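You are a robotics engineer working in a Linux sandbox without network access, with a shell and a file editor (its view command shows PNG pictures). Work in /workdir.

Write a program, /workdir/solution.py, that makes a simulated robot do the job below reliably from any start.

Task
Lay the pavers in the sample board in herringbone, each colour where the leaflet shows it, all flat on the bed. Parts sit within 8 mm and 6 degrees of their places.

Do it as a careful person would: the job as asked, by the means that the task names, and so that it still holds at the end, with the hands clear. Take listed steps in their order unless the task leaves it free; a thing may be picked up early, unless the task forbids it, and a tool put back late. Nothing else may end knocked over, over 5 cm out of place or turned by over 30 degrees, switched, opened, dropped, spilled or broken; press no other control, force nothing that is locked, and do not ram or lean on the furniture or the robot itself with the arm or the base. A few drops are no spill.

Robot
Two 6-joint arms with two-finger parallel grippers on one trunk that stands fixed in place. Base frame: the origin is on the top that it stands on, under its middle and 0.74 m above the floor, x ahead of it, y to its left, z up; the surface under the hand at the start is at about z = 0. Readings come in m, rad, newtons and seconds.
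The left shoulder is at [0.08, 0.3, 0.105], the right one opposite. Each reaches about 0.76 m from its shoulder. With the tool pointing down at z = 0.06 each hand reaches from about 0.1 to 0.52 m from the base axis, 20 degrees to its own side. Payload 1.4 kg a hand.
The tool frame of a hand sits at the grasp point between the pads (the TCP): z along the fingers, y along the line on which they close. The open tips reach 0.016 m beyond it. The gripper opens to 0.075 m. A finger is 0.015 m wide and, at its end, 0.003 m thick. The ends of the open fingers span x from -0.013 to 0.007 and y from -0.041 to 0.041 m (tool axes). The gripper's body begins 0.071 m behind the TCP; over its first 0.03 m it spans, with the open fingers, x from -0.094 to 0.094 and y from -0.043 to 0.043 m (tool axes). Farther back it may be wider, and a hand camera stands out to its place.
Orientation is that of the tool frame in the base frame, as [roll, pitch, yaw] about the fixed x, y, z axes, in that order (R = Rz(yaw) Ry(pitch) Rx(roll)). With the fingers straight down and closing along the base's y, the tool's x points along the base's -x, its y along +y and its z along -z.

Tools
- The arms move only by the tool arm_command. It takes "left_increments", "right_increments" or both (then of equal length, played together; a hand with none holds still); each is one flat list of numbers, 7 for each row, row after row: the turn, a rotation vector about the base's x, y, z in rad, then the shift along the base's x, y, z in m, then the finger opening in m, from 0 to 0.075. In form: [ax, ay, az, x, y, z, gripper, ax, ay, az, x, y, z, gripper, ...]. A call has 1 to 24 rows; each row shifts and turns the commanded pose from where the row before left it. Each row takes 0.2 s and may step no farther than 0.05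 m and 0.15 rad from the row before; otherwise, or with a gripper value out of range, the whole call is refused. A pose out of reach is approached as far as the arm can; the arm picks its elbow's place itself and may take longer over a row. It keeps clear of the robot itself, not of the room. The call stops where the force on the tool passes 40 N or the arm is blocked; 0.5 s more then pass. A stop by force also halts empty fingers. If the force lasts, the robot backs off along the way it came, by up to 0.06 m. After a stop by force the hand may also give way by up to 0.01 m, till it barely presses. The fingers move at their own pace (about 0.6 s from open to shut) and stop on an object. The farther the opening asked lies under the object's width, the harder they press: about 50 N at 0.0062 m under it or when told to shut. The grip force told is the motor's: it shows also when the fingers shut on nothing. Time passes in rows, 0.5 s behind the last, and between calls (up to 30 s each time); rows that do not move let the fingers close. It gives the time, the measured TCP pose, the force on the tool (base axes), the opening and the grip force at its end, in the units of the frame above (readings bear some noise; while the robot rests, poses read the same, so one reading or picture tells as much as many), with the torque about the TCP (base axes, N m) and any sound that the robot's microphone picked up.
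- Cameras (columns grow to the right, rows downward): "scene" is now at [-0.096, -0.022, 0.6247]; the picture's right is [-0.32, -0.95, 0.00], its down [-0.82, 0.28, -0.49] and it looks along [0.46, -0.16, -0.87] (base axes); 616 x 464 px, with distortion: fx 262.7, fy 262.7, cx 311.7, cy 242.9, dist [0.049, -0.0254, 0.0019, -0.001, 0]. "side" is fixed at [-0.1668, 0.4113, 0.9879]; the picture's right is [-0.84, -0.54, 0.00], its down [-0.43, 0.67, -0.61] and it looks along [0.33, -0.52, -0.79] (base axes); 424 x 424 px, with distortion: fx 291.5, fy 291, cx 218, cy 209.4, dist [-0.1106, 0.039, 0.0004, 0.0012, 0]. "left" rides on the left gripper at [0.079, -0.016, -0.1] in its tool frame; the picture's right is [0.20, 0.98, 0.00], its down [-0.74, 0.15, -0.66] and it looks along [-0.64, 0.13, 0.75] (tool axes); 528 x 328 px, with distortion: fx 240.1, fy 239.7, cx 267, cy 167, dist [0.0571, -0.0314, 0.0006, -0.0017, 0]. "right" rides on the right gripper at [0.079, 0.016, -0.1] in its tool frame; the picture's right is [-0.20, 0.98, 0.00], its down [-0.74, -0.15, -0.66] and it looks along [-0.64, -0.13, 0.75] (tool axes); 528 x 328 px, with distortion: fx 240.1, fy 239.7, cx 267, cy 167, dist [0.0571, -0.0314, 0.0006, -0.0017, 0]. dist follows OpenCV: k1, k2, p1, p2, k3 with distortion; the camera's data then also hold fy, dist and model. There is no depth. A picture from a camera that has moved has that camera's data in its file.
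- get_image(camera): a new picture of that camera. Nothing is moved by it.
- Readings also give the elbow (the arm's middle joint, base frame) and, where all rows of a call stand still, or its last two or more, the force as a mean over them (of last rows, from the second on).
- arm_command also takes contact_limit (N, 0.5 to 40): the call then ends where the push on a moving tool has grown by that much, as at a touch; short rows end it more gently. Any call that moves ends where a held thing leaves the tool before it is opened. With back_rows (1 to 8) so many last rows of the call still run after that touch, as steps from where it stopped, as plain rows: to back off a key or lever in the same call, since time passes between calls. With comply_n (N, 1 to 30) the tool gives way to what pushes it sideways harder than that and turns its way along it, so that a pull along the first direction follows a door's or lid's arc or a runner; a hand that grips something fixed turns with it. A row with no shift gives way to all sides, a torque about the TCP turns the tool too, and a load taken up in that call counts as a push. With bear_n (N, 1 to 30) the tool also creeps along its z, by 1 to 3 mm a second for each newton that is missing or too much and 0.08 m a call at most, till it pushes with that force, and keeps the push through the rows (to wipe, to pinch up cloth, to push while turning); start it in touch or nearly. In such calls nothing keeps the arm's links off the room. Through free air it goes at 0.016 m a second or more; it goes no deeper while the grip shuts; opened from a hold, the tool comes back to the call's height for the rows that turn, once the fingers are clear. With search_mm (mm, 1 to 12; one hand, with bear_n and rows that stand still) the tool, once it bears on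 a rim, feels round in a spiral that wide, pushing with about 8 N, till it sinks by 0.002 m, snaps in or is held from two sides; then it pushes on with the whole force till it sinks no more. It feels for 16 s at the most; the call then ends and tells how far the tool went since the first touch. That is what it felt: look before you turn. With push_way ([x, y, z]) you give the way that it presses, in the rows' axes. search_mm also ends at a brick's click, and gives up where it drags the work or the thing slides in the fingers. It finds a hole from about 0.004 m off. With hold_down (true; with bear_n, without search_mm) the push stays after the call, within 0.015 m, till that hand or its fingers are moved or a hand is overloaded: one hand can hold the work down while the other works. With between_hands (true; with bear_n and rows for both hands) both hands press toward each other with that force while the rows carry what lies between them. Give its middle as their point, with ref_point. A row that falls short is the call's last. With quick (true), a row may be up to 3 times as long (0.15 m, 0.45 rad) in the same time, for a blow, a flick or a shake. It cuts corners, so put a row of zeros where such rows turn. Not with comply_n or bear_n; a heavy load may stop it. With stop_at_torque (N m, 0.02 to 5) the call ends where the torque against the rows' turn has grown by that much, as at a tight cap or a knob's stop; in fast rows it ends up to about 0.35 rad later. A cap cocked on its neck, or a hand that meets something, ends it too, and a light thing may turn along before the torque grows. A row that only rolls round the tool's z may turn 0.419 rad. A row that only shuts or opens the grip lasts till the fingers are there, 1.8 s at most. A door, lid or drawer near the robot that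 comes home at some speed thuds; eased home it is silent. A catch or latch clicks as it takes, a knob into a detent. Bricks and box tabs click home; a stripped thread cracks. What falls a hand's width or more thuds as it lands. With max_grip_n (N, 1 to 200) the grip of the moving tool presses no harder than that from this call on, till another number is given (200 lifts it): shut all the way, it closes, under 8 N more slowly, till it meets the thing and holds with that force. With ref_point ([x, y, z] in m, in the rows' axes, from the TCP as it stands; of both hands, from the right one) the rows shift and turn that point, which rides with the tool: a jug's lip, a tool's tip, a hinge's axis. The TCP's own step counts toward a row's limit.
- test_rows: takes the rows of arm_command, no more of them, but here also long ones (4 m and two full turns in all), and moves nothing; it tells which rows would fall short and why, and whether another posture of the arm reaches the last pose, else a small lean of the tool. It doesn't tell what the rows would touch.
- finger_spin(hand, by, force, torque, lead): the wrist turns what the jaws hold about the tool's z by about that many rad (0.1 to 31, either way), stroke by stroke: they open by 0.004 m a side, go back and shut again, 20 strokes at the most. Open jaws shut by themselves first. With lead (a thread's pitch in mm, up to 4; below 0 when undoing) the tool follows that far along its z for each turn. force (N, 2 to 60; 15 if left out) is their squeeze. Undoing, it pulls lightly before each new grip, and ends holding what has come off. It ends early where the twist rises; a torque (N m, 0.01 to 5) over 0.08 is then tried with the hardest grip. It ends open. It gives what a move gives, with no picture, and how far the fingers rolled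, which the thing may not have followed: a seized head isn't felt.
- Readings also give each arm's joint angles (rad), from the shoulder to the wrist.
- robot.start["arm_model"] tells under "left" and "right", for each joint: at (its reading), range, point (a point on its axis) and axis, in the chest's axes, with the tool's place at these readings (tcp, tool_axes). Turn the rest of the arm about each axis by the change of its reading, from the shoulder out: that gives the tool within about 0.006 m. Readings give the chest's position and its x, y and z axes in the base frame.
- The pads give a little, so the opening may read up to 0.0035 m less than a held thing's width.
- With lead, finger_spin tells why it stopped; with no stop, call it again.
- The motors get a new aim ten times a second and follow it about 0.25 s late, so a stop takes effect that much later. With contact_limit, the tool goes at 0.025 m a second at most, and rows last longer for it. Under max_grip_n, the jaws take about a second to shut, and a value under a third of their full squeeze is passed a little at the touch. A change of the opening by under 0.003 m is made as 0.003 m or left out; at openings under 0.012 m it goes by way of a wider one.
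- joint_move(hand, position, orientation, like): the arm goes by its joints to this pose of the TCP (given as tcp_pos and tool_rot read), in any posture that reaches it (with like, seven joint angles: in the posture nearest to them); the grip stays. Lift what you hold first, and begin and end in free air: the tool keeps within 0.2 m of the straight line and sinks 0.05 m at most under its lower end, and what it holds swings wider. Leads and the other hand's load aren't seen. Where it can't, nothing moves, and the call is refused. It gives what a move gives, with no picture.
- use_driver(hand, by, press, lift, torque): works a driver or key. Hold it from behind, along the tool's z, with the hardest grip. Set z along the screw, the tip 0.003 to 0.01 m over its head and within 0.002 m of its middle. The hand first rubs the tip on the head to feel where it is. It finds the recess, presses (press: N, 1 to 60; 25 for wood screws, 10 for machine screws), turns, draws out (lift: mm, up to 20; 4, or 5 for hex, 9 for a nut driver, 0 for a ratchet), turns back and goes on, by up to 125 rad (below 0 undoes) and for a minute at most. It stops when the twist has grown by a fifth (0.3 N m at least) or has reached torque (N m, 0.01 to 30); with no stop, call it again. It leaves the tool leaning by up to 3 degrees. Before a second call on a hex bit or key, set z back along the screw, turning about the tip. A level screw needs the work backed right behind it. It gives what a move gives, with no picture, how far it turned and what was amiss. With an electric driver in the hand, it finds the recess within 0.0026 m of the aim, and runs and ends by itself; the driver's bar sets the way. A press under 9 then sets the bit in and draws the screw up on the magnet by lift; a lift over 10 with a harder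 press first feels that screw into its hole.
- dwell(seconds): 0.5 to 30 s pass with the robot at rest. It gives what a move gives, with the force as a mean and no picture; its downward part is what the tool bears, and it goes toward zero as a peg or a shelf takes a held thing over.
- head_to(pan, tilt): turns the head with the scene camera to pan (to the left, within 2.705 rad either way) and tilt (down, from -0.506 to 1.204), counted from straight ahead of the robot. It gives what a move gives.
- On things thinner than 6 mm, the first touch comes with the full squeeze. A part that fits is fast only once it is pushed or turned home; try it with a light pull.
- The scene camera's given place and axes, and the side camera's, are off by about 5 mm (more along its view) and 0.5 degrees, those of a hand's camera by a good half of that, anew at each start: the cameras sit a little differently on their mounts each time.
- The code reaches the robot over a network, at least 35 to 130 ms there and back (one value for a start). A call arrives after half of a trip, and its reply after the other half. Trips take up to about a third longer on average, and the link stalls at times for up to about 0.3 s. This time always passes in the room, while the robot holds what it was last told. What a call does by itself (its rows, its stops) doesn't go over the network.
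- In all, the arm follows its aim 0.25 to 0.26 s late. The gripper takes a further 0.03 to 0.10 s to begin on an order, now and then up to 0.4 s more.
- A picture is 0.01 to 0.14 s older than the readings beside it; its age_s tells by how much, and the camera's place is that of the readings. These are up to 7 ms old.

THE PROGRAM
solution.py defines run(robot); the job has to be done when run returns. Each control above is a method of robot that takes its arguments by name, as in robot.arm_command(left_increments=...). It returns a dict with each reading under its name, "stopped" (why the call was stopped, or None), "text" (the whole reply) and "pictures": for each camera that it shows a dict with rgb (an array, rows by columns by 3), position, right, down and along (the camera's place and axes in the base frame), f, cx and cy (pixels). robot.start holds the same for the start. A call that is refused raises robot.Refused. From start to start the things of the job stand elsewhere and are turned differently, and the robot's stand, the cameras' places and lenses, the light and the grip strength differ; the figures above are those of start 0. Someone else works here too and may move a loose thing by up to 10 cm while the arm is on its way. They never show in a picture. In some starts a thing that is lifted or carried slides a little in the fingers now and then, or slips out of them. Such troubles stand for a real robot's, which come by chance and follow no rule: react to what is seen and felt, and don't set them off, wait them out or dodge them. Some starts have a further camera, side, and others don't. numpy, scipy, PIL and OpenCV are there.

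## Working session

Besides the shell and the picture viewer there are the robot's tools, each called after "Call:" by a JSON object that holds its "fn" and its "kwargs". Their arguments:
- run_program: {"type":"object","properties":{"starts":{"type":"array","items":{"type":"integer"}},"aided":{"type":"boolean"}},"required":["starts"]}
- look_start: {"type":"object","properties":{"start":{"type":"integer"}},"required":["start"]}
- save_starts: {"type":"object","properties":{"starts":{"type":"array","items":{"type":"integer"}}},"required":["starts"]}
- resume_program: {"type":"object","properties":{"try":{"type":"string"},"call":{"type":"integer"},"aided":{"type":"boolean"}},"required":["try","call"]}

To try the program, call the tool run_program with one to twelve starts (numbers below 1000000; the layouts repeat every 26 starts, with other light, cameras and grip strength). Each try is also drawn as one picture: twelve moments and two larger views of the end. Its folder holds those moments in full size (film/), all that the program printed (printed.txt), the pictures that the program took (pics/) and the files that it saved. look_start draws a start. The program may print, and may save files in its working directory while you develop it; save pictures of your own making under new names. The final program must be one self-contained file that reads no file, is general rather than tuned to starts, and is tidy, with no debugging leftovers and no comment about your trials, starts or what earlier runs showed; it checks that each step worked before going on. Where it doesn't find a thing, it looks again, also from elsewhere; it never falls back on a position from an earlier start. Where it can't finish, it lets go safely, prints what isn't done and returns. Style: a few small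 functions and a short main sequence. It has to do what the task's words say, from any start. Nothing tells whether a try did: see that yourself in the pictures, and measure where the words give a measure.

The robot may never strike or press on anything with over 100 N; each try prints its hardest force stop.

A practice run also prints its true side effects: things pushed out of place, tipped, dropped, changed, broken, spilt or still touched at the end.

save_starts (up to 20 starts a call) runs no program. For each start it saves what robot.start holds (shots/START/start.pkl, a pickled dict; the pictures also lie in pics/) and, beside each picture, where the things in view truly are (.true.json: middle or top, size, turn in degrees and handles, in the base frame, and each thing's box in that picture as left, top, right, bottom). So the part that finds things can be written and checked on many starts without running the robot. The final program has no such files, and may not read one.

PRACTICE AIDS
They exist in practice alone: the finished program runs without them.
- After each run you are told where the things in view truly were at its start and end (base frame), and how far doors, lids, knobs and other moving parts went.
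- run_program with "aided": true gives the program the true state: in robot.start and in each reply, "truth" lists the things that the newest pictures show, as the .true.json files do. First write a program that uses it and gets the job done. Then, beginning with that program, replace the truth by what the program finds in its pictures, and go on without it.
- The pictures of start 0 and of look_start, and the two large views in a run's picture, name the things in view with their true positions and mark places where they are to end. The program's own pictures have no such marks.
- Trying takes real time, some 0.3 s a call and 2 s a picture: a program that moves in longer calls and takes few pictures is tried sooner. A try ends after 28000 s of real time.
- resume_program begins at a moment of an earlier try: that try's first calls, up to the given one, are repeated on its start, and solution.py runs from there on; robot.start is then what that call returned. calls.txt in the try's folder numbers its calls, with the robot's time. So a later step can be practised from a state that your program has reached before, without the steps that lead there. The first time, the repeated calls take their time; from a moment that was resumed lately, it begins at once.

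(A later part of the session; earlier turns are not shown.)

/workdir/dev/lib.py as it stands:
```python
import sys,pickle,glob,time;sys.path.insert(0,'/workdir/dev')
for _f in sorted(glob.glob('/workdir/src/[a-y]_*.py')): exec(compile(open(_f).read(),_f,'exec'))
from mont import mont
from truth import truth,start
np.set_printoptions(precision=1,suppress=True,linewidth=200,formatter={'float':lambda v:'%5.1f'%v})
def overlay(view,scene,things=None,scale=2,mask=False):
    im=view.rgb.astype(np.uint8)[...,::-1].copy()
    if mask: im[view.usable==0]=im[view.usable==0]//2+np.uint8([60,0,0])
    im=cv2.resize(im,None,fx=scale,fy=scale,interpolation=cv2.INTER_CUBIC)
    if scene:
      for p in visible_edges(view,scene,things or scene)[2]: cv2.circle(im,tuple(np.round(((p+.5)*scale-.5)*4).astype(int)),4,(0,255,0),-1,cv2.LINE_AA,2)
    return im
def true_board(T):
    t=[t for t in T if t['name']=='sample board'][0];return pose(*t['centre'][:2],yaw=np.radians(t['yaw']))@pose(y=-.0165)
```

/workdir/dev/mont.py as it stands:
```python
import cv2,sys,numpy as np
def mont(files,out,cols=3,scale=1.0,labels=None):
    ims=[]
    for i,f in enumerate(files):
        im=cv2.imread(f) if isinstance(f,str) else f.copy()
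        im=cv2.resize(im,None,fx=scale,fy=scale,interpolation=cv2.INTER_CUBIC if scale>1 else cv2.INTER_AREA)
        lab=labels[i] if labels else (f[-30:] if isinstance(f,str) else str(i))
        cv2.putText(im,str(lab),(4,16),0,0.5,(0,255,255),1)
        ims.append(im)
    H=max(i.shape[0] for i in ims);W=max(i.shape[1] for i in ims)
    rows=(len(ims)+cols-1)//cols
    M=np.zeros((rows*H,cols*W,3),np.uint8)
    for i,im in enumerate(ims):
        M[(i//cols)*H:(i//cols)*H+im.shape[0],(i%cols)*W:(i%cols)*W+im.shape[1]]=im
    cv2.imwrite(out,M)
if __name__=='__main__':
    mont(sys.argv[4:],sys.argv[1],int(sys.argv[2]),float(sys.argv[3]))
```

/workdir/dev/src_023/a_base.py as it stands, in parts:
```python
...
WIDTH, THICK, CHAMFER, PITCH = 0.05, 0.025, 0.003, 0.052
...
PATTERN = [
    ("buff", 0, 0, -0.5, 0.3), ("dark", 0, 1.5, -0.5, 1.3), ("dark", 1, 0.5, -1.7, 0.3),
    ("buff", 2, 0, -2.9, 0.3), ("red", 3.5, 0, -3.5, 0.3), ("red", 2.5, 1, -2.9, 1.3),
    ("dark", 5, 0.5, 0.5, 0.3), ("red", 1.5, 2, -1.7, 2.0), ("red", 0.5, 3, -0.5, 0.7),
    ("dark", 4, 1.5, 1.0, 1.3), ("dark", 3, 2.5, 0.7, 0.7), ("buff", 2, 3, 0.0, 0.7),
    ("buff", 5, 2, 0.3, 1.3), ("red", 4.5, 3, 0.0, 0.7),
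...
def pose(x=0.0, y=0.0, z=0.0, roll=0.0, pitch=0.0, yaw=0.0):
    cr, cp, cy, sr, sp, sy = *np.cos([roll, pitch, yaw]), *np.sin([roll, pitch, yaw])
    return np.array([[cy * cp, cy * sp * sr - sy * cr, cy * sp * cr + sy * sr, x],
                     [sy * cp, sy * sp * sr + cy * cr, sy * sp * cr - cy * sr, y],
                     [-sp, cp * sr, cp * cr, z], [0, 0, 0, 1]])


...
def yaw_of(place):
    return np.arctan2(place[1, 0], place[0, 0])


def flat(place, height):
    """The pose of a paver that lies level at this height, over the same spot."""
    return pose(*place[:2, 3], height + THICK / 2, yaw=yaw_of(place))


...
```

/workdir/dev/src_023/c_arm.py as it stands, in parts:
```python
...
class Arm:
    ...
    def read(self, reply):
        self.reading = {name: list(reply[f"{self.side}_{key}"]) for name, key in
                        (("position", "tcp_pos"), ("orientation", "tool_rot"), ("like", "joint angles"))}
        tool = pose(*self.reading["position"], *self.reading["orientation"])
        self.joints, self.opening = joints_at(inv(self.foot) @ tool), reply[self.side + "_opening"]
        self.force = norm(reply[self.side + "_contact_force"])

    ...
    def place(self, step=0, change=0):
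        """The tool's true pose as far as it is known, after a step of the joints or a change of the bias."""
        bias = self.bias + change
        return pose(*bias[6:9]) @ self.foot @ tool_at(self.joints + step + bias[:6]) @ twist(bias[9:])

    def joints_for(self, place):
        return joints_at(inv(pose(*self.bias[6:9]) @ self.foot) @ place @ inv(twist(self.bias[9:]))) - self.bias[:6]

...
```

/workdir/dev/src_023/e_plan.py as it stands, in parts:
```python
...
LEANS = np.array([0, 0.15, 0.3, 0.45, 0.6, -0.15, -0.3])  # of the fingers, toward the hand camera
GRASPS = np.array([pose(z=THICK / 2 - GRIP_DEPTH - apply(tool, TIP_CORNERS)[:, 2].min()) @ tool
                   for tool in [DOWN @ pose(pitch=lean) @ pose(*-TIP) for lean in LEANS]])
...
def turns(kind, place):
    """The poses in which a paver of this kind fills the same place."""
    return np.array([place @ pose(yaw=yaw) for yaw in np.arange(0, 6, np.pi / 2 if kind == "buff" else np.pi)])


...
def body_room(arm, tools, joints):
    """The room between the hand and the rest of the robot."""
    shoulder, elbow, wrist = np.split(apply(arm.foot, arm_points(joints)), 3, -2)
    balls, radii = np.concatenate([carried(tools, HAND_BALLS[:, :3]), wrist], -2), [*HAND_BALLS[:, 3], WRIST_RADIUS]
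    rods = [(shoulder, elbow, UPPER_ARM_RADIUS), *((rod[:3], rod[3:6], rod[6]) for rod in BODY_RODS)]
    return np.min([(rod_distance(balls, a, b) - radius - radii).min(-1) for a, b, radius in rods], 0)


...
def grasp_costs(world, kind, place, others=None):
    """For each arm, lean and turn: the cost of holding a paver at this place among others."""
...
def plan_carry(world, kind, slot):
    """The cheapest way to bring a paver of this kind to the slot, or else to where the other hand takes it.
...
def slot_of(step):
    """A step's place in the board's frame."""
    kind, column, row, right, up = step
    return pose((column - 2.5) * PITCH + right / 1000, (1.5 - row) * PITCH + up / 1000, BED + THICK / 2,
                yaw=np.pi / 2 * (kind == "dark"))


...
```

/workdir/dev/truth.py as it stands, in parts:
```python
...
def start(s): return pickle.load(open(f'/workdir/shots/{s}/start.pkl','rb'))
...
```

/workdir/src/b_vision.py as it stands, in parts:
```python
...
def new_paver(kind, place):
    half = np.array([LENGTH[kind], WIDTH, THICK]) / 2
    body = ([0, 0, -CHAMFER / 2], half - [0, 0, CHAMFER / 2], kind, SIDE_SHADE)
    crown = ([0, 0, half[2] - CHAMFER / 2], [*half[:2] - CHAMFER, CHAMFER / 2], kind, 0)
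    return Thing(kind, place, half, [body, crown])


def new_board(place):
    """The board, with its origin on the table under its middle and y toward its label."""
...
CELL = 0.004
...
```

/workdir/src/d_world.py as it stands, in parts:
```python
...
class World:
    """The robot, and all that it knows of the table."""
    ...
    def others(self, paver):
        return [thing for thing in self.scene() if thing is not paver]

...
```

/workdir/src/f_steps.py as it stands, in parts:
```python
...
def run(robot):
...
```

View /workdir/runs/024_start0/film.png

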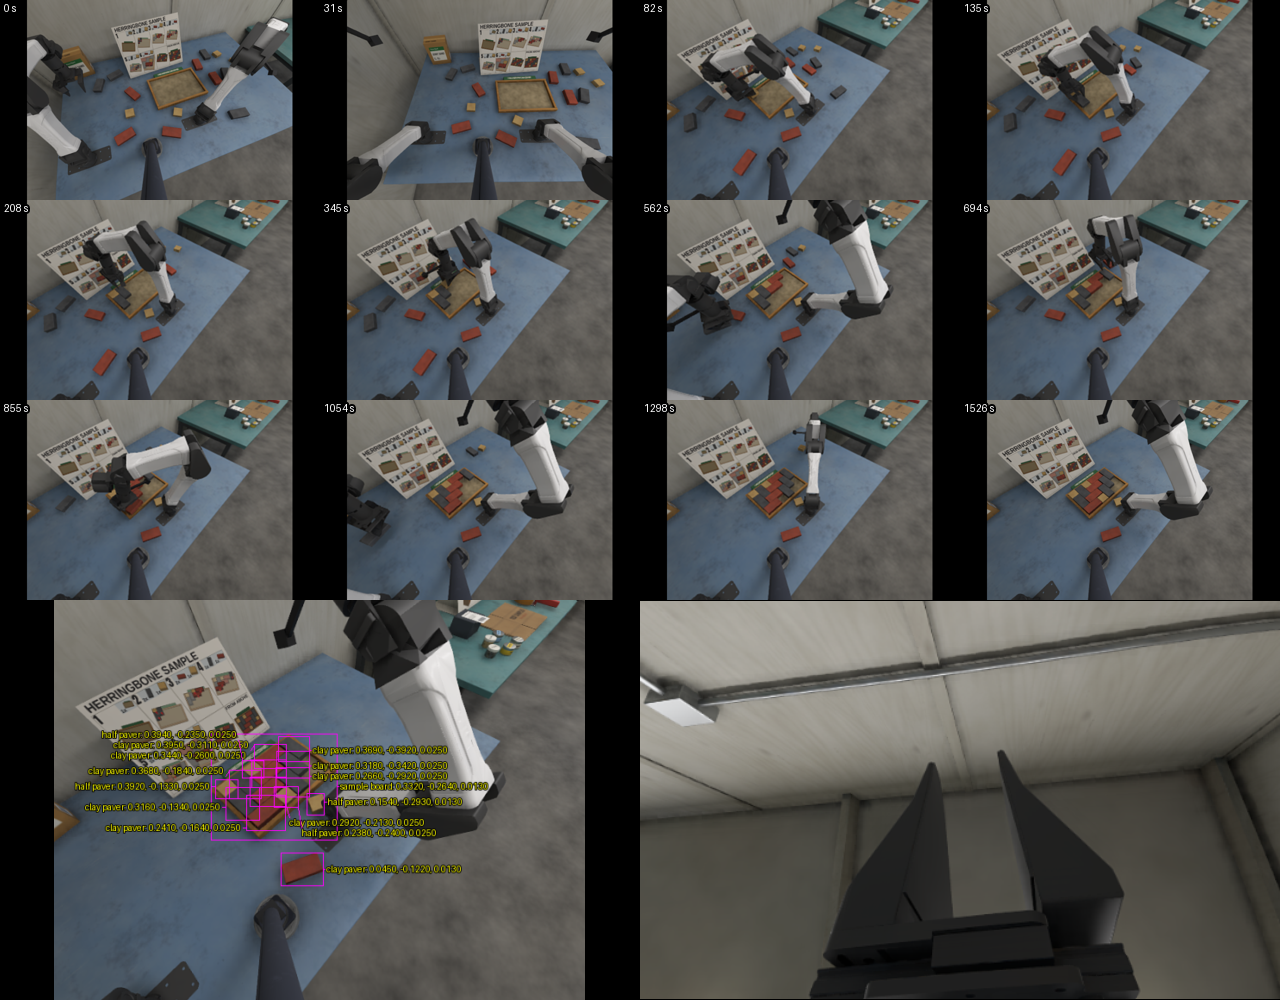

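```bash
cd /workdir; awk '$1>=150 && $1<=203' runs/024_start0/trace.txt | cut -c1-200; grep -n "survey" -A1 runs/024_start0/trace.txt | head -3 | cut -c1-700
```

```text
 152  199.8   align cam [  0.1  -0.5  -0.7  -0.1   0.1   0.2] 0.91 0.79 0.87 0.86 sd [  0.4   0.3   0.3   0.1   0.2   0.1]
 155  205.3   go True tip [369.8 -190.1  39.7] err [ -0.5  -0.4   4.3] F [0.2, 1.6, 6.2]
 156  205.3   align cam [  0.6   0.9   0.1   0.0  -0.2  -0.3] 0.91 0.82 0.89 0.85 sd [  0.3   0.2   0.2   0.1   0.2   0.1]
 156  205.3   feel [370.4 -189.7  33.0] at [369.3 -189.3  37.2] [0.2, 1.6, 6.2]
 158  208.5 tamp True 0.2 [0.2, 1.6, 6.2] true(0.366,-0.185,0.025,1,tilt 0)
 158  208.5 laid True -1.0,1.9,-0.4 | -0.9,0.1,0.9 | -1.9,0.9,-0.1 miss 0.6
 158  208.5 ==== FILL 4 ('buff', 2, 0, -2.9, 0.3)
 159  208.5   test []
 160  208.5   test []
 160  208.5 pick right buff(0.144,-0.207,0.013,-28) lean 0.45 q [ 11.2  -1.2 138.8  65.2  17.8 -40.6]
 164  214.8   align cam [  0.6   0.5   0.4  -0.0   0.0  -0.0] 0.06 sd [  3.9   4.0   3.8   0.9   0.9   0.9]
 164  214.8 !! pick failed
 168  218.2   align cam [ -2.9  -1.6  -4.5   0.4  -0.1  -0.6] 0.85 0.00 0.89 0.00 sd [  1.5   1.2   1.6   0.3   0.6   0.3]
 169  218.2   align held [ -0.5   1.0   0.0   0.0   0.0   0.4] 0.91 sd [  0.6   0.4   0.0   0.0   0.0   1.2]
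 169  218.2 fallen 0.91 buff(0.160,-0.304,0.013,-24) tilt 0 true(0.154,-0.293,0.013,65,tilt 0) 0
 169  218.2 !! recover True
 170  218.2   test []
 171  218.2   test []
 171  218.2 !! push
 171  218.2 push right buff(0.421,-0.787,0.013,16) to [380.3 -643.0] tilt 46 0.0 q [-47.6  62.0  51.4  26.9 -18.4  66.4]
 176  242.6   align cam [ -0.5   6.4   7.9  -1.5  -0.2  -0.1] 0.84 sd [  6.0   3.1   2.9   0.4   0.7   0.7]
 177  244.1   go True tip [430.8 -834.1  39.9] err [  1.7  -3.1   3.5] F [-3.8, 4.5, -0.2]
 178  244.1   align cam [ -0.0   0.5   0.0  -0.0   0.0   0.0] 0.89 sd [  1.2   0.7   0.7   0.3   0.5   0.6]
 179  245.6   go True tip [429.1 -831.5  35.5] err [ -0.0  -0.5  -0.9] F [-2.9, 1.9, 0.1]
 180  245.6   align cam [  0.1  -0.2  -0.1   0.0  -0.1   0.0] 0.88 sd [  0.9   0.6   0.6   0.2   0.5   0.5]
 181  246.9   go True tip [429.3 -831.1  36.4] err [  0.2  -0.2  -0.0] F [-1.0, 0.5, 1.9]
 182  246.9   align cam [ -0.1  -0.0   0.1   0.0   0.0   0.0] 0.89 sd [  0.8   0.5   0.5   0.2   0.4   0.4]
 183  248.2   go True tip [429.6 -831.0  36.3] err [  0.6  -0.2  -0.1] F [-0.5, 0.2, 0.3]
 184  248.2   align cam [ -0.1  -0.0   0.0  -0.0  -0.0  -0.0] 0.88 sd [  0.7   0.5   0.4   0.2   0.4   0.4]
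 185  250.2   go True tip [431.0 -833.1  18.1] err [  2.1  -2.3   6.7] F [0.2, 0.0, 0.3]
 186  251.5   go True tip [429.9 -832.5  12.0] err [  1.1  -1.7   0.6] F [-1.2, 0.9, 0.3]
 188  254.5   go True tip [423.6 -812.0  16.5] err [  0.7  -1.8   5.1] F [3.0, -3.4, 0.2]
 189  256.2   go True tip [418.7 -794.7  19.4] err [  1.7  -5.1   8.0] F [2.6, -4.5, -0.2]
 190  258.2   go True tip [414.0 -773.2  20.3] err [  3.0  -4.2   8.9] F [1.9, -3.8, 1.1]
 191  260.0   go True tip [406.8 -751.6  19.7] err [  1.8  -3.2   8.3] F [2.6, -3.8, 1.6]
 192  261.8   go True tip [401.5 -732.0  19.4] err [  2.4  -4.2   8.0] F [2.3, -4.0, 1.9]
 193  263.5   go True tip [394.3 -711.2  18.9] err [  1.1  -3.9   7.5] F [2.1, -3.6, 3.7]
 194  265.4   go True tip [389.2 -690.7  18.4] err [  2.0  -4.0   7.0] F [1.5, -3.4, 3.7]
 198  270.7   align cam [ -0.0  -0.0  -0.0   0.0   0.0   0.0] 0.00 0.00 0.00 0.00 sd [  4.0   4.2   3.7   0.7   0.8   0.8]
 199  270.7   align held [ -0.1   0.4   0.0   0.0   0.0  -1.6] 0.89 sd [  0.1   0.1   0.0   0.0   0.0   0.3]
 199  270.7 fallen 0.89 buff(0.370,-0.646,0.013,12) tilt 0 true(0.359,-0.638,0.013,-79,tilt 0) 0
 199  270.7 !! recover True
 200  270.7   test []
 201  270.7   test []
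 201  270.7 pick right buff(0.370,-0.646,0.013,-78) lean -0.15 q [-49.4  46.5  59.4  68.3  -3.7 -32.2]
1:  24   33.6 !! survey 14 + 0
2-  24   33.6 board(0.320,-0.271,0.000,-88) buff(0.240,0.067,0.013,-2) buff(0.144,-0.207,0.013,62) dark(0.501,0.215,0.013,163) red(0.107,0.110,0.013,105) dark(0.559,0.101,0.013,112) dark(0.548,-0.613,0.013,-3) red(0.055,-0.124,0.013,64) red(0.471,-0.502,0.013,172) dark(0.318,-0.648,0.013,159) red(0.375,0.024,0.013,29) red(0.307,-0.557,0.013,-2) dark(0.029,-0.535,0.013,83) buff(0.421,-0.787,0.013,16) buff(0.521,-0.705,0.013,7)
```

```bash
cd /workdir; cat dev/replay2.py; head -30 dev/exp_common.py; ls -la runs/024_start0 | head -20; grep -n "fall short" -m3 runs/024_start0/calls.txt | cut -c1-600
```

```text
"""replay2.py run lo hi: replays the run's own solution.py and prints joint-level detail of moves between calls lo..hi"""
import sys,pickle,os
run_,lo,hi=sys.argv[1],int(sys.argv[2]),int(sys.argv[3])
src=open(f'runs/{run_}/solution.py').read().split('# ================= development harness')[0];exec(src)
L=pickle.load(open(f'runs/{run_}/log.pkl','rb'))
class End(BaseException): pass
class Rb:
    class Refused(Exception): pass
    def __init__(s): s.start=L[0][2];s.i=0
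    def __getattr__(s,n):
        def f(**k):
            s.i+=1
            if s.i>hi: raise End
            assert L[s.i][0]==n,(s.i,n,L[s.i][0])
            return L[s.i][2]
        return f
r=Rb();mv=Arm.move;f=lambda v:' '.join('%4.0f'%x for x in v*1e3)
def move(s,goal,pace=.035):
    j,c=s.joints,s.command;o=mv(s,goal,pace)
    if r.i>=lo: print(r.i,'want',f((goal-j)[1:4]),'| cmd',f((s.command-c)[1:4]),'| got',f((s.joints-j)[1:4]),'| lag',f((s.command-s.joints)[1:4]),'| sag',f(s.sag[1:4]),'| fr',f(s.friction()[1:4]),'|',s.heading[1:4])
    return o
Arm.move=move
try: run(r)
except End: pass
import numpy as np, pickle, time
from scipy.spatial.transform import Rotation as Rot
def rotv(v): return Rot.from_rotvec(v).as_matrix()
def logv(R): return Rot.from_matrix(R).as_rotvec()
def pose(R,p):
    T=np.eye(4);T[:3,:3]=R;T[:3,3]=p;return T
DOWN=np.diag([-1.,1,-1])
def down(yaw,pitch=0,roll=0): return rotv([0,0,yaw])@DOWN@rotv([0,pitch,0])@rotv([roll,0,0])
class X:
    def __init__(s,robot):
        s.r=robot;s.log=[('start',{},robot.start)];s.last=robot.start;s.g={'left':.075,'right':.075}
    def call(s,name,**k):
        t=time.time()
        try: o=getattr(s.r,name)(**k)
        except s.r.Refused as e:
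            print('REFUSED',name,e); s.log.append((name,k,{'refused':str(e)})); return None
        s.log.append((name,k,{a:(dict(b) if a=='pictures' else b) for a,b in o.items()}))
        if 'left_tcp_pos' in o: s.last=o
        if o.get('stopped'): print('STOPPED',o['stopped'])
        return o
    def T(s,h): return pose(Rot.from_euler('xyz',s.last[h+'_tool_rot']).as_matrix(),s.last[h+'_tcp_pos'])
    def step(s,h,dp,dr=(0,0,0),n=None,g=None,still=0,**k):
        dp=np.array(dp,float);dr=np.array(dr,float)
        if g is not None: s.g[h]=g
        n=n or int(max(1,np.ceil(np.linalg.norm(dp)/.03),np.ceil(np.linalg.norm(dr)/.12)))
        rows=[[*(dr/n),*(dp/n),s.g[h]]]*n+[[0]*6+[s.g[h]]]*still
        for i in range(0,len(rows),24):
            o=s.call('arm_command',**{h+'_increments':[float(x) for r in rows[i:i+24] for x in r]},**k)
        return o
    def go(s,h,R,p,**k):
total 185732
drwxr-xr-x  4 agent agent     12288 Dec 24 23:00 .
drwxr-xr-x 83 agent agent      4096 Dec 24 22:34 ..
-rw-r--r--  1 agent agent  10573515 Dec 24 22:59 align.pkl
-rw-r--r--  1 agent agent     24444 Jan  1  1970 calls.txt
-rw-r--r--  1 agent agent      1990 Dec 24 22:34 clear0024.png
drwxr-xr-x  2 agent agent      4096 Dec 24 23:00 film
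-rw-r--r--  1 agent agent   1281412 Jan  1  1970 film.png
-rw-r--r--  1 agent agent 157188917 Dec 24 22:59 log.pkl
-rw-r--r--  1 agent agent     52076 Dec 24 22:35 ov0031c.jpg
-rw-r--r--  1 agent agent     50687 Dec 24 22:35 ov0033c.jpg
-rw-r--r--  1 agent agent     49942 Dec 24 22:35 ov0035c.jpg
-rw-r--r--  1 agent agent     51107 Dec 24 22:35 ov0039h.jpg
-rw-r--r--  1 agent agent     61421 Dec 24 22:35 ov0044c.jpg
-rw-r--r--  1 agent agent     59552 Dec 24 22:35 ov0044h.jpg
-rw-r--r--  1 agent agent     61225 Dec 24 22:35 ov0046c.jpg
-rw-r--r--  1 agent agent     59762 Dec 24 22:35 ov0046h.jpg
-rw-r--r--  1 agent agent     61248 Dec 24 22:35 ov0048c.jpg
-rw-r--r--  1 agent agent     59715 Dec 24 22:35 ov0048h.jpg
-rw-r--r--  1 agent agent     60460 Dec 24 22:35 ov0050c.jpg
```

```bash
cd /workdir; for f in dev/exp[4-9].py; do echo "== $f"; head -12 $f | cut -c1-200; done; python - <<'E'
import pickle
L=pickle.load(open('runs/024_start0/log.pkl','rb'))
for n in (995,997,1003,1007,1042,1045): print(n,L[n][0],list(L[n][1]),{k:v for k,v in L[n][2].items()})
E
```

```text
== dev/exp4.py
def FK(h,q): return tool_pose(h,stance_of(h,q))
def run(robot):
    x=X(robot);h='right'
    np.set_printoptions(precision=1,suppress=True,linewidth=160)
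    R=[]
    try:
        for T,steps in((pose(down(.3),[.38,-.25,.09]),[.003]*20+[-.003]*22+[.001]*8+[.005]*8+[.001]*8),):
            goto(x,h,T,still=1);goto(x,h,T,still=2)
            c=read_joints(h,x.last);d=np.array([1,1,1,-1,1,1.])
            c0=c.copy()
            for st in steps:
                n=c+d*st;follow(x,h,[FK(h,c),FK(h,n)],still=0);c=n
== dev/exp5.py

import pickle
def run(robot):
    w=World(robot);a=w.arms[1];w.arms[0].park(outward=.5);a.move(DRAWN_IN);a.move(DRAWN_IN);out=[];rng=np.random.default_rng(0)
    while len(out)<500:
        foot=len(out)>=350
        c=a.foot[:2,3] if foot else np.zeros(2);r=rng.uniform(.07,.2);t=rng.uniform(-2,2)
        P=pose(c[0]+r*np.cos(t),c[1]+r*np.sin(t),THICK/2,yaw=rng.uniform(0,6.28));k=rng.choice([0,0,1,5,5,6,2]);T=P@GRASPS[k]
        q=a.joints_for(T);qh=a.joints_for(pose(z=HOVER)@T)
        if min((q-LOWEST).min(),(HIGHEST-q).min(),(qh-LOWEST).min(),(HIGHEST-qh).min())<.08 or not .005<post_room(w,T)<.075: continue
        d=a.drawn_in(qh);path=[*np.linspace(a.joints,d,7)[1:],*np.linspace(d,qh,11)[1:],*np.linspace(qh,q,4)[1:]]
        tools=[tool_at(j) for j in [a.command,*path]]
== dev/exp6.py

def _near(xy):
    t=min([t for t in _S['truth'] if 'paver' in t['name']],key=lambda t:norm(np.subtract(t['centre'][:2],xy)));return np.r_[np.multiply(t['centre'],1e3),t['yaw'],t['tilt']]
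def _run(robot):
    world=World(robot);survey(world);out=[]
    cands=[]
    for p in world.loose:
        arm=min(world.arms,key=lambda a:norm(a.foot[:2,3]-p.place[:2,3]));d=p.place[:2,3]-arm.foot[:2,3]
        u=-d/norm(d)
        if norm(d)>.27 and gap(world.others(p),np.array([p.place[:3,3]+np.r_[u,0]*x for x in (.02,.05,.07)])).min()>.05: cands.append((norm(d),p,arm,u))
    cands.sort(key=lambda c:-c[0])
    for (r,p,arm,u),depth,roll in zip(cands,(.008,.004,.008,.012,.006),(0,0,1.2,0,0)):
== dev/exp7.py

def _run(robot):
    w=World(robot)
    for a in w.arms: a.park(PARKED)
    rnd=np.random.default_rng(int(abs(robot.start['left_tcp_pos'][1])*1e5));out=[]
    for arm in w.arms:
        s=arm.outward
        arm.move(DRAWN_IN+[-0.6*s,0,0,0,0,0])
        n=0
        while n<330:
            kind=n%3
            if kind<2: x,y=rnd.uniform(-.1,.2),s*rnd.uniform(-.08,.24)
== dev/exp8.py

def _run(robot):
    w=World(robot);w.blocked=np.zeros(GRID.shape[:2],np.float32)
    for a in w.arms: a.park(PARKED)
    rnd=np.random.default_rng(0);out=[]
    for arm in w.arms:
        s=arm.outward;arm.move(DRAWN_IN);n=0
        while n<150:
            if n%2: a,r=rnd.uniform(0,1.9),rnd.uniform(.095,.16);x,y=r*np.cos(a),s*r*np.sin(a)
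            else: a,r=rnd.uniform(-1.6,1.0),rnd.uniform(.105,.17);x,y=.06+r*np.cos(a),s*(.3+r*np.sin(a))
            P=pose(x,y,THICK/2,yaw=rnd.uniform(0,7));c=grasp_costs(w,'red',P)[w.arms.index(arm)]
            l,t=np.unravel_index(c.argmin(),c.shape);n+=1
== dev/exp9.py

def _run(robot):
    w=World(robot);arm=w.arms[1];f=lambda v:np.round(v*1e3).astype(int).tolist()
    def lag(t): print(t,f(arm.command-arm.joints),end='; ')
    def sync(q):
        T=arm.foot@tool_at(q)
        try:
            r=robot.joint_move(hand=arm.side,position=T[:3,3].tolist(),orientation=Rotation.from_matrix(T[:3,:3]).as_euler('xyz').tolist(),like=np.insert(q,2,0).tolist())
            arm.read(r);arm.command=q;arm.sag*=0
        except robot.Refused as e: print('  refused',str(e)[:200])
    def cycle(t):
        for d in (.1,-.1): arm.move(DRAWN_IN+d);
995 test_rows ['right_increments'] {'stopped': None, 'right hand would fall short': "row 12, 13, 14, 15, 16 (row 12: the arm would meet the robot's body; short by 0.015 m and 0.0 rad; no clear posture reaches the last pose from here; it does with the tool turned by [0.506, 0.157, 0.0] rad about the base axes)", 'truth': [{'name': 'sample board', 'centre': [0.332, -0.264, 0.013], 'size': [0.338, 0.267, 0.026], 'yaw': -89.0, 'tilt': 0, 'foot_top_z': [0.0, 0.026]}, {'name': 'clay paver', 'centre': [0.344, -0.26, 0.025], 'size': [0.102, 0.05, 0.025], 'yaw': 91.0, 'tilt': 0, 'foot_top_z': [0.012, 0.037]}, {'name': 'clay paver', 'centre': [0.395, -0.311, 0.025], 'size': [0.102, 0.05, 0.025], 'yaw': -89.0, 'tilt': 0, 'foot_top_z': [0.012, 0.037]}, {'name': 'clay paver', 'centre': [0.292, -0.213, 0.025], 'size': [0.102, 0.05, 0.025], 'yaw': 92.0, 'tilt': 0, 'foot_top_z': [0.012, 0.037]}, {'name': 'clay paver', 'centre': [0.241, -0.164, 0.025], 'size':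 [0.102, 0.05, 0.025], 'yaw': 91.0, 'tilt': 0, 'foot_top_z': [0.012, 0.037]}, {'name': 'clay paver', 'centre': [0.045, -0.122, 0.013], 'size': [0.102, 0.05, 0.025], 'yaw': -117.0, 'tilt': 0, 'foot_top_z': [0.0, 0.025]}, {'name': 'clay paver', 'centre': [0.316, -0.134, 0.025], 'size': [0.102, 0.05, 0.025], 'yaw': -179.0, 'tilt': 0, 'foot_top_z': [0.012, 0.037]}, {'name': 'clay paver', 'centre': [0.318, -0.342, 0.025], 'size': [0.102, 0.05, 0.025], 'yaw': 1.0, 'tilt': 0, 'foot_top_z': [0.012, 0.037]}, {'name': 'clay paver', 'centre': [0.368, -0.184, 0.025], 'size': [0.102, 0.05, 0.025], 'yaw': 1.0, 'tilt': 0, 'foot_top_z': [0.012, 0.037]}, {'name': 'clay paver', 'centre': [0.369, -0.392, 0.025], 'size': [0.102, 0.05, 0.025], 'yaw': 2.0, 'tilt': 0, 'foot_top_z': [0.012, 0.037]}, {'name': 'clay paver', 'centre': [0.266, -0.292, 0.025], 'size': [0.102, 0.05, 0.025], 'yaw': -179.0, 'tilt': 0, 'foot_top_z': [0.012, 0.037]}, {'name': 'half paver', 'centre': [0.154, -0.293, 0.013], 'size': [0.05, 0.05, 0.025], 'yaw': 65.0, 'tilt': 0, 'foot_top_z': [0.0, 0.025]}, {'name': 'half paver', 'centre': [0.394, -0.235, 0.025], 'size': [0.05, 0.05, 0.025], 'yaw': -89.0, 'tilt': 0, 'foot_top_z': [0.012, 0.037]}, {'name': 'half paver', 'centre': [0.392, -0.133, 0.025], 'size': [0.05, 0.05, 0.025], 'yaw': -179.0, 'tilt': 0, 'foot_top_z': [0.012, 0.037]}, {'name': 'half paver', 'centre': [0.238, -0.24, 0.025], 'size': [0.05, 0.05, 0.025], 'yaw': 91.0, 'tilt': 0, 'foot_top_z': [0.012, 0.037]}, {'name': 'leaflet', 'centre': [0.616, -0.202, 0.133], 'size': [0.42, 0.193, 0.265], 'yaw': -87.0, 'tilt': 0, 'foot_top_z': [0.0, 0.265]}], 'pictures': {}}
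997 test_rows ['right_increments'] {'stopped': None, 'right hand would fall short': "row 13, 14, 15, 16 (row 13: the arm would meet the robot's body; short by 0.046 m and 0.0 rad; no clear posture reaches the last pose from here; it does with the tool turned by [0.122, 0.227, 0.035] rad about the base axes)", 'truth': [{'name': 'sample board', 'centre': [0.332, -0.264, 0.013], 'size': [0.338, 0.267, 0.026], 'yaw': -89.0, 'tilt': 0, 'foot_top_z': [0.0, 0.026]}, {'name': 'clay paver', 'centre': [0.344, -0.26, 0.025], 'size': [0.102, 0.05, 0.025], 'yaw': 91.0, 'tilt': 0, 'foot_top_z': [0.012, 0.037]}, {'name': 'clay paver', 'centre': [0.395, -0.311, 0.025], 'size': [0.102, 0.05, 0.025], 'yaw': -89.0, 'tilt': 0, 'foot_top_z': [0.012, 0.037]}, {'name': 'clay paver', 'centre': [0.292, -0.213, 0.025], 'size': [0.102, 0.05, 0.025], 'yaw': 92.0, 'tilt': 0, 'foot_top_z': [0.012, 0.037]}, {'name': 'clay paver', 'centre': [0.241, -0.164, 0.025], 'size': [0.102, 0.05, 0.025], 'yaw': 91.0, 'tilt': 0, 'foot_top_z': [0.012, 0.037]}, {'name': 'clay paver', 'centre': [0.045, -0.122, 0.013], 'size': [0.102, 0.05, 0.025], 'yaw': -117.0, 'tilt': 0, 'foot_top_z': [0.0, 0.025]}, {'name': 'clay paver', 'centre': [0.316, -0.134, 0.025], 'size': [0.102, 0.05, 0.025], 'yaw': -179.0, 'tilt': 0, 'foot_top_z': [0.012, 0.037]}, {'name': 'clay paver', 'centre': [0.318, -0.342, 0.025], 'size': [0.102, 0.05, 0.025], 'yaw': 1.0, 'tilt': 0, 'foot_top_z': [0.012, 0.037]}, {'name': 'clay paver', 'centre': [0.368, -0.184, 0.025], 'size': [0.102, 0.05, 0.025], 'yaw': 1.0, 'tilt': 0, 'foot_top_z': [0.012, 0.037]}, {'name': 'clay paver', 'centre': [0.369, -0.392, 0.025], 'size': [0.102, 0.05, 0.025], 'yaw': 2.0, 'tilt': 0, 'foot_top_z': [0.012, 0.037]}, {'name': 'clay paver', 'centre': [0.266, -0.292, 0.025], 'size':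 [0.102, 0.05, 0.025], 'yaw': -179.0, 'tilt': 0, 'foot_top_z': [0.012, 0.037]}, {'name': 'half paver', 'centre': [0.154, -0.293, 0.013], 'size': [0.05, 0.05, 0.025], 'yaw': 65.0, 'tilt': 0, 'foot_top_z': [0.0, 0.025]}, {'name': 'half paver', 'centre': [0.394, -0.235, 0.025], 'size': [0.05, 0.05, 0.025], 'yaw': -89.0, 'tilt': 0, 'foot_top_z': [0.012, 0.037]}, {'name': 'half paver', 'centre': [0.392, -0.133, 0.025], 'size': [0.05, 0.05, 0.025], 'yaw': -179.0, 'tilt': 0, 'foot_top_z': [0.012, 0.037]}, {'name': 'half paver', 'centre': [0.238, -0.24, 0.025], 'size': [0.05, 0.05, 0.025], 'yaw': 91.0, 'tilt': 0, 'foot_top_z': [0.012, 0.037]}, {'name': 'leaflet', 'centre': [0.616, -0.202, 0.133], 'size': [0.42, 0.193, 0.265], 'yaw': -87.0, 'tilt': 0, 'foot_top_z': [0.0, 0.265]}], 'pictures': {}}
1003 test_rows ['right_increments'] {'stopped': None, 'right hand would fall short': "row 14 (row 14: the arm would meet the robot's body; short by 0.004 m and 0.0 rad; another posture of the arm reaches the last pose)", 'truth': [{'name': 'sample board', 'centre': [0.332, -0.264, 0.013], 'size': [0.338, 0.267, 0.026], 'yaw': -89.0, 'tilt': 0, 'foot_top_z': [0.0, 0.026]}, {'name': 'clay paver', 'centre': [0.344, -0.26, 0.025], 'size': [0.102, 0.05, 0.025], 'yaw': 91.0, 'tilt': 0, 'foot_top_z': [0.012, 0.037]}, {'name': 'clay paver', 'centre': [0.395, -0.311, 0.025], 'size': [0.102, 0.05, 0.025], 'yaw': -89.0, 'tilt': 0, 'foot_top_z': [0.012, 0.037]}, {'name': 'clay paver', 'centre': [0.292, -0.213, 0.025], 'size': [0.102, 0.05, 0.025], 'yaw': 92.0, 'tilt': 0, 'foot_top_z': [0.012, 0.037]}, {'name': 'clay paver', 'centre': [0.241, -0.164, 0.025], 'size': [0.102, 0.05, 0.025], 'yaw': 91.0, 'tilt': 0, 'foot_top_z': [0.012, 0.037]}, {'name': 'clay paver', 'centre': [0.045, -0.122, 0.013], 'size':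 [0.102, 0.05, 0.025], 'yaw': -117.0, 'tilt': 0, 'foot_top_z': [0.0, 0.025]}, {'name': 'clay paver', 'centre': [0.316, -0.134, 0.025], 'size': [0.102, 0.05, 0.025], 'yaw': -179.0, 'tilt': 0, 'foot_top_z': [0.012, 0.037]}, {'name': 'clay paver', 'centre': [0.318, -0.342, 0.025], 'size': [0.102, 0.05, 0.025], 'yaw': 1.0, 'tilt': 0, 'foot_top_z': [0.012, 0.037]}, {'name': 'clay paver', 'centre': [0.368, -0.184, 0.025], 'size': [0.102, 0.05, 0.025], 'yaw': 1.0, 'tilt': 0, 'foot_top_z': [0.012, 0.037]}, {'name': 'clay paver', 'centre': [0.369, -0.392, 0.025], 'size': [0.102, 0.05, 0.025], 'yaw': 2.0, 'tilt': 0, 'foot_top_z': [0.012, 0.037]}, {'name': 'clay paver', 'centre': [0.266, -0.292, 0.025], 'size': [0.102, 0.05, 0.025], 'yaw': -179.0, 'tilt': 0, 'foot_top_z': [0.012, 0.037]}, {'name': 'half paver', 'centre': [0.154, -0.293, 0.013], 'size': [0.05, 0.05, 0.025], 'yaw': 65.0, 'tilt': 0, 'foot_top_z': [0.0, 0.025]}, {'name': 'half paver', 'centre': [0.394, -0.235, 0.025], 'size': [0.05, 0.05, 0.025], 'yaw': -89.0, 'tilt': 0, 'foot_top_z': [0.012, 0.037]}, {'name': 'half paver', 'centre': [0.392, -0.133, 0.025], 'size': [0.05, 0.05, 0.025], 'yaw': -179.0, 'tilt': 0, 'foot_top_z': [0.012, 0.037]}, {'name': 'half paver', 'centre': [0.238, -0.24, 0.025], 'size': [0.05, 0.05, 0.025], 'yaw': 91.0, 'tilt': 0, 'foot_top_z': [0.012, 0.037]}, {'name': 'leaflet', 'centre': [0.616, -0.202, 0.133], 'size': [0.42, 0.193, 0.265], 'yaw': -87.0, 'tilt': 0, 'foot_top_z': [0.0, 0.265]}], 'pictures': {}}
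1007 test_rows ['right_increments'] {'stopped': None, 'right hand would fall short': "row 14, 16 (row 14: the arm would meet the robot's body; short by 0.009 m and 0.0 rad; no clear posture reaches the last pose from here; it does with the tool turned by [0.035, 0.262, 0.0] rad about the base axes)", 'truth': [{'name': 'sample board', 'centre': [0.332, -0.264, 0.013], 'size': [0.338, 0.267, 0.026], 'yaw': -89.0, 'tilt': 0, 'foot_top_z': [0.0, 0.026]}, {'name': 'clay paver', 'centre': [0.344, -0.26, 0.025], 'size': [0.102, 0.05, 0.025], 'yaw': 91.0, 'tilt': 0, 'foot_top_z': [0.012, 0.037]}, {'name': 'clay paver', 'centre': [0.395, -0.311, 0.025], 'size': [0.102, 0.05, 0.025], 'yaw': -89.0, 'tilt': 0, 'foot_top_z': [0.012, 0.037]}, {'name': 'clay paver', 'centre': [0.292, -0.213, 0.025], 'size': [0.102, 0.05, 0.025], 'yaw': 92.0, 'tilt': 0, 'foot_top_z': [0.012, 0.037]}, {'name': 'clay paver', 'centre': [0.241, -0.164, 0.025], 'size': [0.102, 0.05, 0.025], 'yaw': 91.0, 'tilt': 0, 'foot_top_z': [0.012, 0.037]}, {'name': 'clay paver', 'centre': [0.045, -0.122, 0.013], 'size': [0.102, 0.05, 0.025], 'yaw': -117.0, 'tilt': 0, 'foot_top_z': [0.0, 0.025]}, {'name': 'clay paver', 'centre': [0.316, -0.134, 0.025], 'size': [0.102, 0.05, 0.025], 'yaw': -179.0, 'tilt': 0, 'foot_top_z': [0.012, 0.037]}, {'name': 'clay paver', 'centre': [0.318, -0.342, 0.025], 'size': [0.102, 0.05, 0.025], 'yaw': 1.0, 'tilt': 0, 'foot_top_z': [0.012, 0.037]}, {'name': 'clay paver', 'centre': [0.368, -0.184, 0.025], 'size': [0.102, 0.05, 0.025], 'yaw': 1.0, 'tilt': 0, 'foot_top_z': [0.012, 0.037]}, {'name': 'clay paver', 'centre': [0.369, -0.392, 0.025], 'size': [0.102, 0.05, 0.025], 'yaw': 2.0, 'tilt': 0, 'foot_top_z': [0.012, 0.037]}, {'name': 'clay paver', 'centre': [0.266, -0.292, 0.025], 'size': [0.102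, 0.05, 0.025], 'yaw': -179.0, 'tilt': 0, 'foot_top_z': [0.012, 0.037]}, {'name': 'half paver', 'centre': [0.154, -0.293, 0.013], 'size': [0.05, 0.05, 0.025], 'yaw': 65.0, 'tilt': 0, 'foot_top_z': [0.0, 0.025]}, {'name': 'half paver', 'centre': [0.394, -0.235, 0.025], 'size': [0.05, 0.05, 0.025], 'yaw': -89.0, 'tilt': 0, 'foot_top_z': [0.012, 0.037]}, {'name': 'half paver', 'centre': [0.392, -0.133, 0.025], 'size': [0.05, 0.05, 0.025], 'yaw': -179.0, 'tilt': 0, 'foot_top_z': [0.012, 0.037]}, {'name': 'half paver', 'centre': [0.238, -0.24, 0.025], 'size': [0.05, 0.05, 0.025], 'yaw': 91.0, 'tilt': 0, 'foot_top_z': [0.012, 0.037]}, {'name': 'leaflet', 'centre': [0.616, -0.202, 0.133], 'size': [0.42, 0.193, 0.265], 'yaw': -87.0, 'tilt': 0, 'foot_top_z': [0.0, 0.265]}], 'pictures': {}}
1042 test_rows ['left_increments'] {'stopped': None, 'left hand would fall short': 'row 17, 18, 19, 20 (row 17: the arm would meet the other arm; short by 0.04 m and 0.0 rad; no clear posture reaches the last pose from here; it does with the tool turned by [-0.244, 0.052, -0.087] rad about the base axes)', 'truth': [{'name': 'sample board', 'centre': [0.332, -0.264, 0.013], 'size': [0.338, 0.267, 0.026], 'yaw': -89.0, 'tilt': 0, 'foot_top_z': [0.0, 0.026]}, {'name': 'clay paver', 'centre': [0.344, -0.26, 0.025], 'size': [0.102, 0.05, 0.025], 'yaw': 91.0, 'tilt': 0, 'foot_top_z': [0.012, 0.037]}, {'name': 'clay paver', 'centre': [0.395, -0.311, 0.025], 'size': [0.102, 0.05, 0.025], 'yaw': -89.0, 'tilt': 0, 'foot_top_z': [0.012, 0.037]}, {'name': 'clay paver', 'centre': [0.292, -0.213, 0.025], 'size': [0.102, 0.05, 0.025], 'yaw': 92.0, 'tilt': 0, 'foot_top_z': [0.012, 0.037]}, {'name': 'clay paver', 'centre': [0.241, -0.164, 0.025], 'size': [0.102, 0.05, 0.025], 'yaw': 91.0, 'tilt': 0, 'foot_top_z':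 [0.012, 0.037]}, {'name': 'clay paver', 'centre': [0.045, -0.122, 0.013], 'size': [0.102, 0.05, 0.025], 'yaw': -117.0, 'tilt': 0, 'foot_top_z': [0.0, 0.025]}, {'name': 'clay paver', 'centre': [0.316, -0.134, 0.025], 'size': [0.102, 0.05, 0.025], 'yaw': -179.0, 'tilt': 0, 'foot_top_z': [0.012, 0.037]}, {'name': 'clay paver', 'centre': [0.318, -0.342, 0.025], 'size': [0.102, 0.05, 0.025], 'yaw': 1.0, 'tilt': 0, 'foot_top_z': [0.012, 0.037]}, {'name': 'clay paver', 'centre': [0.368, -0.184, 0.025], 'size': [0.102, 0.05, 0.025], 'yaw': 1.0, 'tilt': 0, 'foot_top_z': [0.012, 0.037]}, {'name': 'clay paver', 'centre': [0.369, -0.392, 0.025], 'size': [0.102, 0.05, 0.025], 'yaw': 2.0, 'tilt': 0, 'foot_top_z': [0.012, 0.037]}, {'name': 'clay paver', 'centre': [0.266, -0.292, 0.025], 'size': [0.102, 0.05, 0.025], 'yaw': -179.0, 'tilt': 0, 'foot_top_z': [0.012, 0.037]}, {'name': 'half paver', 'centre': [0.154, -0.293, 0.013], 'size': [0.05, 0.05, 0.025], 'yaw': 65.0, 'tilt': 0, 'foot_top_z': [0.0, 0.025]}, {'name': 'half paver', 'centre': [0.394, -0.235, 0.025], 'size': [0.05, 0.05, 0.025], 'yaw': -89.0, 'tilt': 0, 'foot_top_z': [0.012, 0.037]}, {'name': 'half paver', 'centre': [0.392, -0.133, 0.025], 'size': [0.05, 0.05, 0.025], 'yaw': -179.0, 'tilt': 0, 'foot_top_z': [0.012, 0.037]}, {'name': 'half paver', 'centre': [0.238, -0.24, 0.025], 'size': [0.05, 0.05, 0.025], 'yaw': 91.0, 'tilt': 0, 'foot_top_z': [0.012, 0.037]}], 'pictures': {}}
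1045 test_rows ['right_increments'] {'stopped': None, 'right hand would fall short': "row 12, 13, 14, 15, 16 (row 12: the arm would meet the robot's body; short by 0.006 m and 0.0 rad; no clear posture reaches the last pose from here; it does with the tool turned by [0.227, 0.471, -0.052] rad about the base axes)", 'truth': [{'name': 'sample board', 'centre': [0.332, -0.264, 0.013], 'size': [0.338, 0.267, 0.026], 'yaw': -89.0, 'tilt': 0, 'foot_top_z': [0.0, 0.026]}, {'name': 'clay paver', 'centre': [0.344, -0.26, 0.025], 'size': [0.102, 0.05, 0.025], 'yaw': 91.0, 'tilt': 0, 'foot_top_z': [0.012, 0.037]}, {'name': 'clay paver', 'centre': [0.395, -0.311, 0.025], 'size': [0.102, 0.05, 0.025], 'yaw': -89.0, 'tilt': 0, 'foot_top_z': [0.012, 0.037]}, {'name': 'clay paver', 'centre': [0.292, -0.213, 0.025], 'size': [0.102, 0.05, 0.025], 'yaw': 92.0, 'tilt': 0, 'foot_top_z': [0.012, 0.037]}, {'name': 'clay paver', 'centre': [0.241, -0.164, 0.025], 'size': [0.102, 0.05, 0.025], 'yaw': 91.0, 'tilt': 0, 'foot_top_z': [0.012, 0.037]}, {'name': 'clay paver', 'centre': [0.045, -0.122, 0.013], 'size': [0.102, 0.05, 0.025], 'yaw': -117.0, 'tilt': 0, 'foot_top_z': [0.0, 0.025]}, {'name': 'clay paver', 'centre': [0.316, -0.134, 0.025], 'size': [0.102, 0.05, 0.025], 'yaw': -179.0, 'tilt': 0, 'foot_top_z': [0.012, 0.037]}, {'name': 'clay paver', 'centre': [0.318, -0.342, 0.025], 'size': [0.102, 0.05, 0.025], 'yaw': 1.0, 'tilt': 0, 'foot_top_z': [0.012, 0.037]}, {'name': 'clay paver', 'centre': [0.368, -0.184, 0.025], 'size': [0.102, 0.05, 0.025], 'yaw': 1.0, 'tilt': 0, 'foot_top_z': [0.012, 0.037]}, {'name': 'clay paver', 'centre': [0.369, -0.392, 0.025], 'size': [0.102, 0.05, 0.025], 'yaw': 2.0, 'tilt': 0, 'foot_top_z': [0.012, 0.037]}, {'name': 'clay paver', 'centre': [0.266, -0.292, 0.025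], 'size': [0.102, 0.05, 0.025], 'yaw': -179.0, 'tilt': 0, 'foot_top_z': [0.012, 0.037]}, {'name': 'half paver', 'centre': [0.154, -0.293, 0.013], 'size': [0.05, 0.05, 0.025], 'yaw': 65.0, 'tilt': 0, 'foot_top_z': [0.0, 0.025]}, {'name': 'half paver', 'centre': [0.394, -0.235, 0.025], 'size': [0.05, 0.05, 0.025], 'yaw': -89.0, 'tilt': 0, 'foot_top_z': [0.012, 0.037]}, {'name': 'half paver', 'centre': [0.392, -0.133, 0.025], 'size': [0.05, 0.05, 0.025], 'yaw': -179.0, 'tilt': 0, 'foot_top_z': [0.012, 0.037]}, {'name': 'half paver', 'centre': [0.238, -0.24, 0.025], 'size': [0.05, 0.05, 0.025], 'yaw': 91.0, 'tilt': 0, 'foot_top_z': [0.012, 0.037]}], 'pictures': {}}
```

```bash
cd /workdir; cat > dev/h0.py <<'E'
exec(open('dev/lib.py').read())
import re,os
class Stub:
    def __init__(s,st): s.start=st
def mkworld(run,nlaid=0):
    d='runs/'+run;n=int(run.split('start')[1])
    w=World(Stub(start(n)));T=open(d+'/trace.txt').read().split('\n')
    for k,*v in re.findall(r'(\w+)\(([-.\d]+),([-.\d]+),([-.\d]+),([-.\d]+)\)',T[1]):
        x,y,z,a=map(float,v);P=pose(x,y,z,yaw=np.radians(a))
        if k=='board': w.board=new_board(P)
        else: w.loose.append(new_paver(k,flat(P,0)))
    w.laid=[new_paver(s[0],w.board.place@slot_of(s)) for s in PATTERN[:nlaid]]
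    w.clear=cv2.imread(sorted(glob.glob(d+'/clear*.png'))[0],0)[::-1,::-1]>0;w.blocked=np.float32(ndimage.distance_transform_edt(~w.clear)*CELL)
    return w
E
cat > dev/h1.py <<'E'
exec(open('dev/h0.py').read())
w=mkworld('024_start0',12);p=new_paver('buff',pose(.160,-.304,THICK/2,yaw=np.radians(-24)));w.loose=[p]
np.set_printoptions(formatter={'float':lambda v:'%6.2f'%v})
c=grasp_costs(w,'buff',p.place,w.others(p));print(LEANS);print(c.transpose(0,2,1))
tools=turns('buff',p.place)@GRASPS[:,None]
for a in w.arms: print((body_room(a,tools,a.joints_for(tools))*1e3).T)
print(grasp_costs(w,'buff',w.board.place@slot_of(PATTERN[12])).min(2))
for k in range(12):
    r=plan_carry(w,'buff',w.board.place@slot_of(PATTERN[12]))
    if not r: print('push');break
    a,q,g,goal=r;print(a.side,'lean %.2f'%np.arcsin(-g[0,2]),np.degrees(yaw_of(q.place)),goal[:3,3],np.degrees(a.joints_for(q.place@g)));w.setbacks.append(q.place@g)
E
python dev/h1.py
```

```text
[  0.00   0.15   0.30   0.45   0.60  -0.15  -0.30]
[[[   inf    inf    inf    inf    inf    inf    inf]
  [   inf    inf    inf    inf    inf    inf    inf]
  [   inf    inf    inf    inf    inf    inf    inf]
  [   inf    inf    inf    inf    inf    inf    inf]]

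 [[   inf    inf    inf    inf   7.75    inf    inf]
  [   inf    inf    inf   4.84   7.28    inf    inf]
  [   inf    inf    inf    inf    inf    inf    inf]
  [   inf    inf    inf    inf    inf    inf    inf]]]
[[ 28.53  30.09  31.68  33.17  34.63  26.15  18.53]
 [  9.84  10.52  11.22  11.82  12.43   9.12   8.41]
 [  2.31 -10.43 -22.62 -31.81 -45.14  15.89  29.43]
 [  4.30  -8.42 -22.92 -35.81 -45.60   8.99  12.72]]
[[-29.27 -24.59 -16.62  -7.72   0.31 -27.79 -20.29]
 [-21.72 -14.22  -6.03   1.98  10.06 -28.34 -33.20]
 [-57.35 -70.38 -76.08 -73.61 -67.59 -42.14 -33.43]
 [-32.92 -32.96 -31.20 -35.81 -45.60 -30.91 -32.48]]
[[   inf    inf    inf    inf    inf    inf    inf]
 [  0.00   0.07   0.15   0.23   0.30   0.07   0.15]]
push
```

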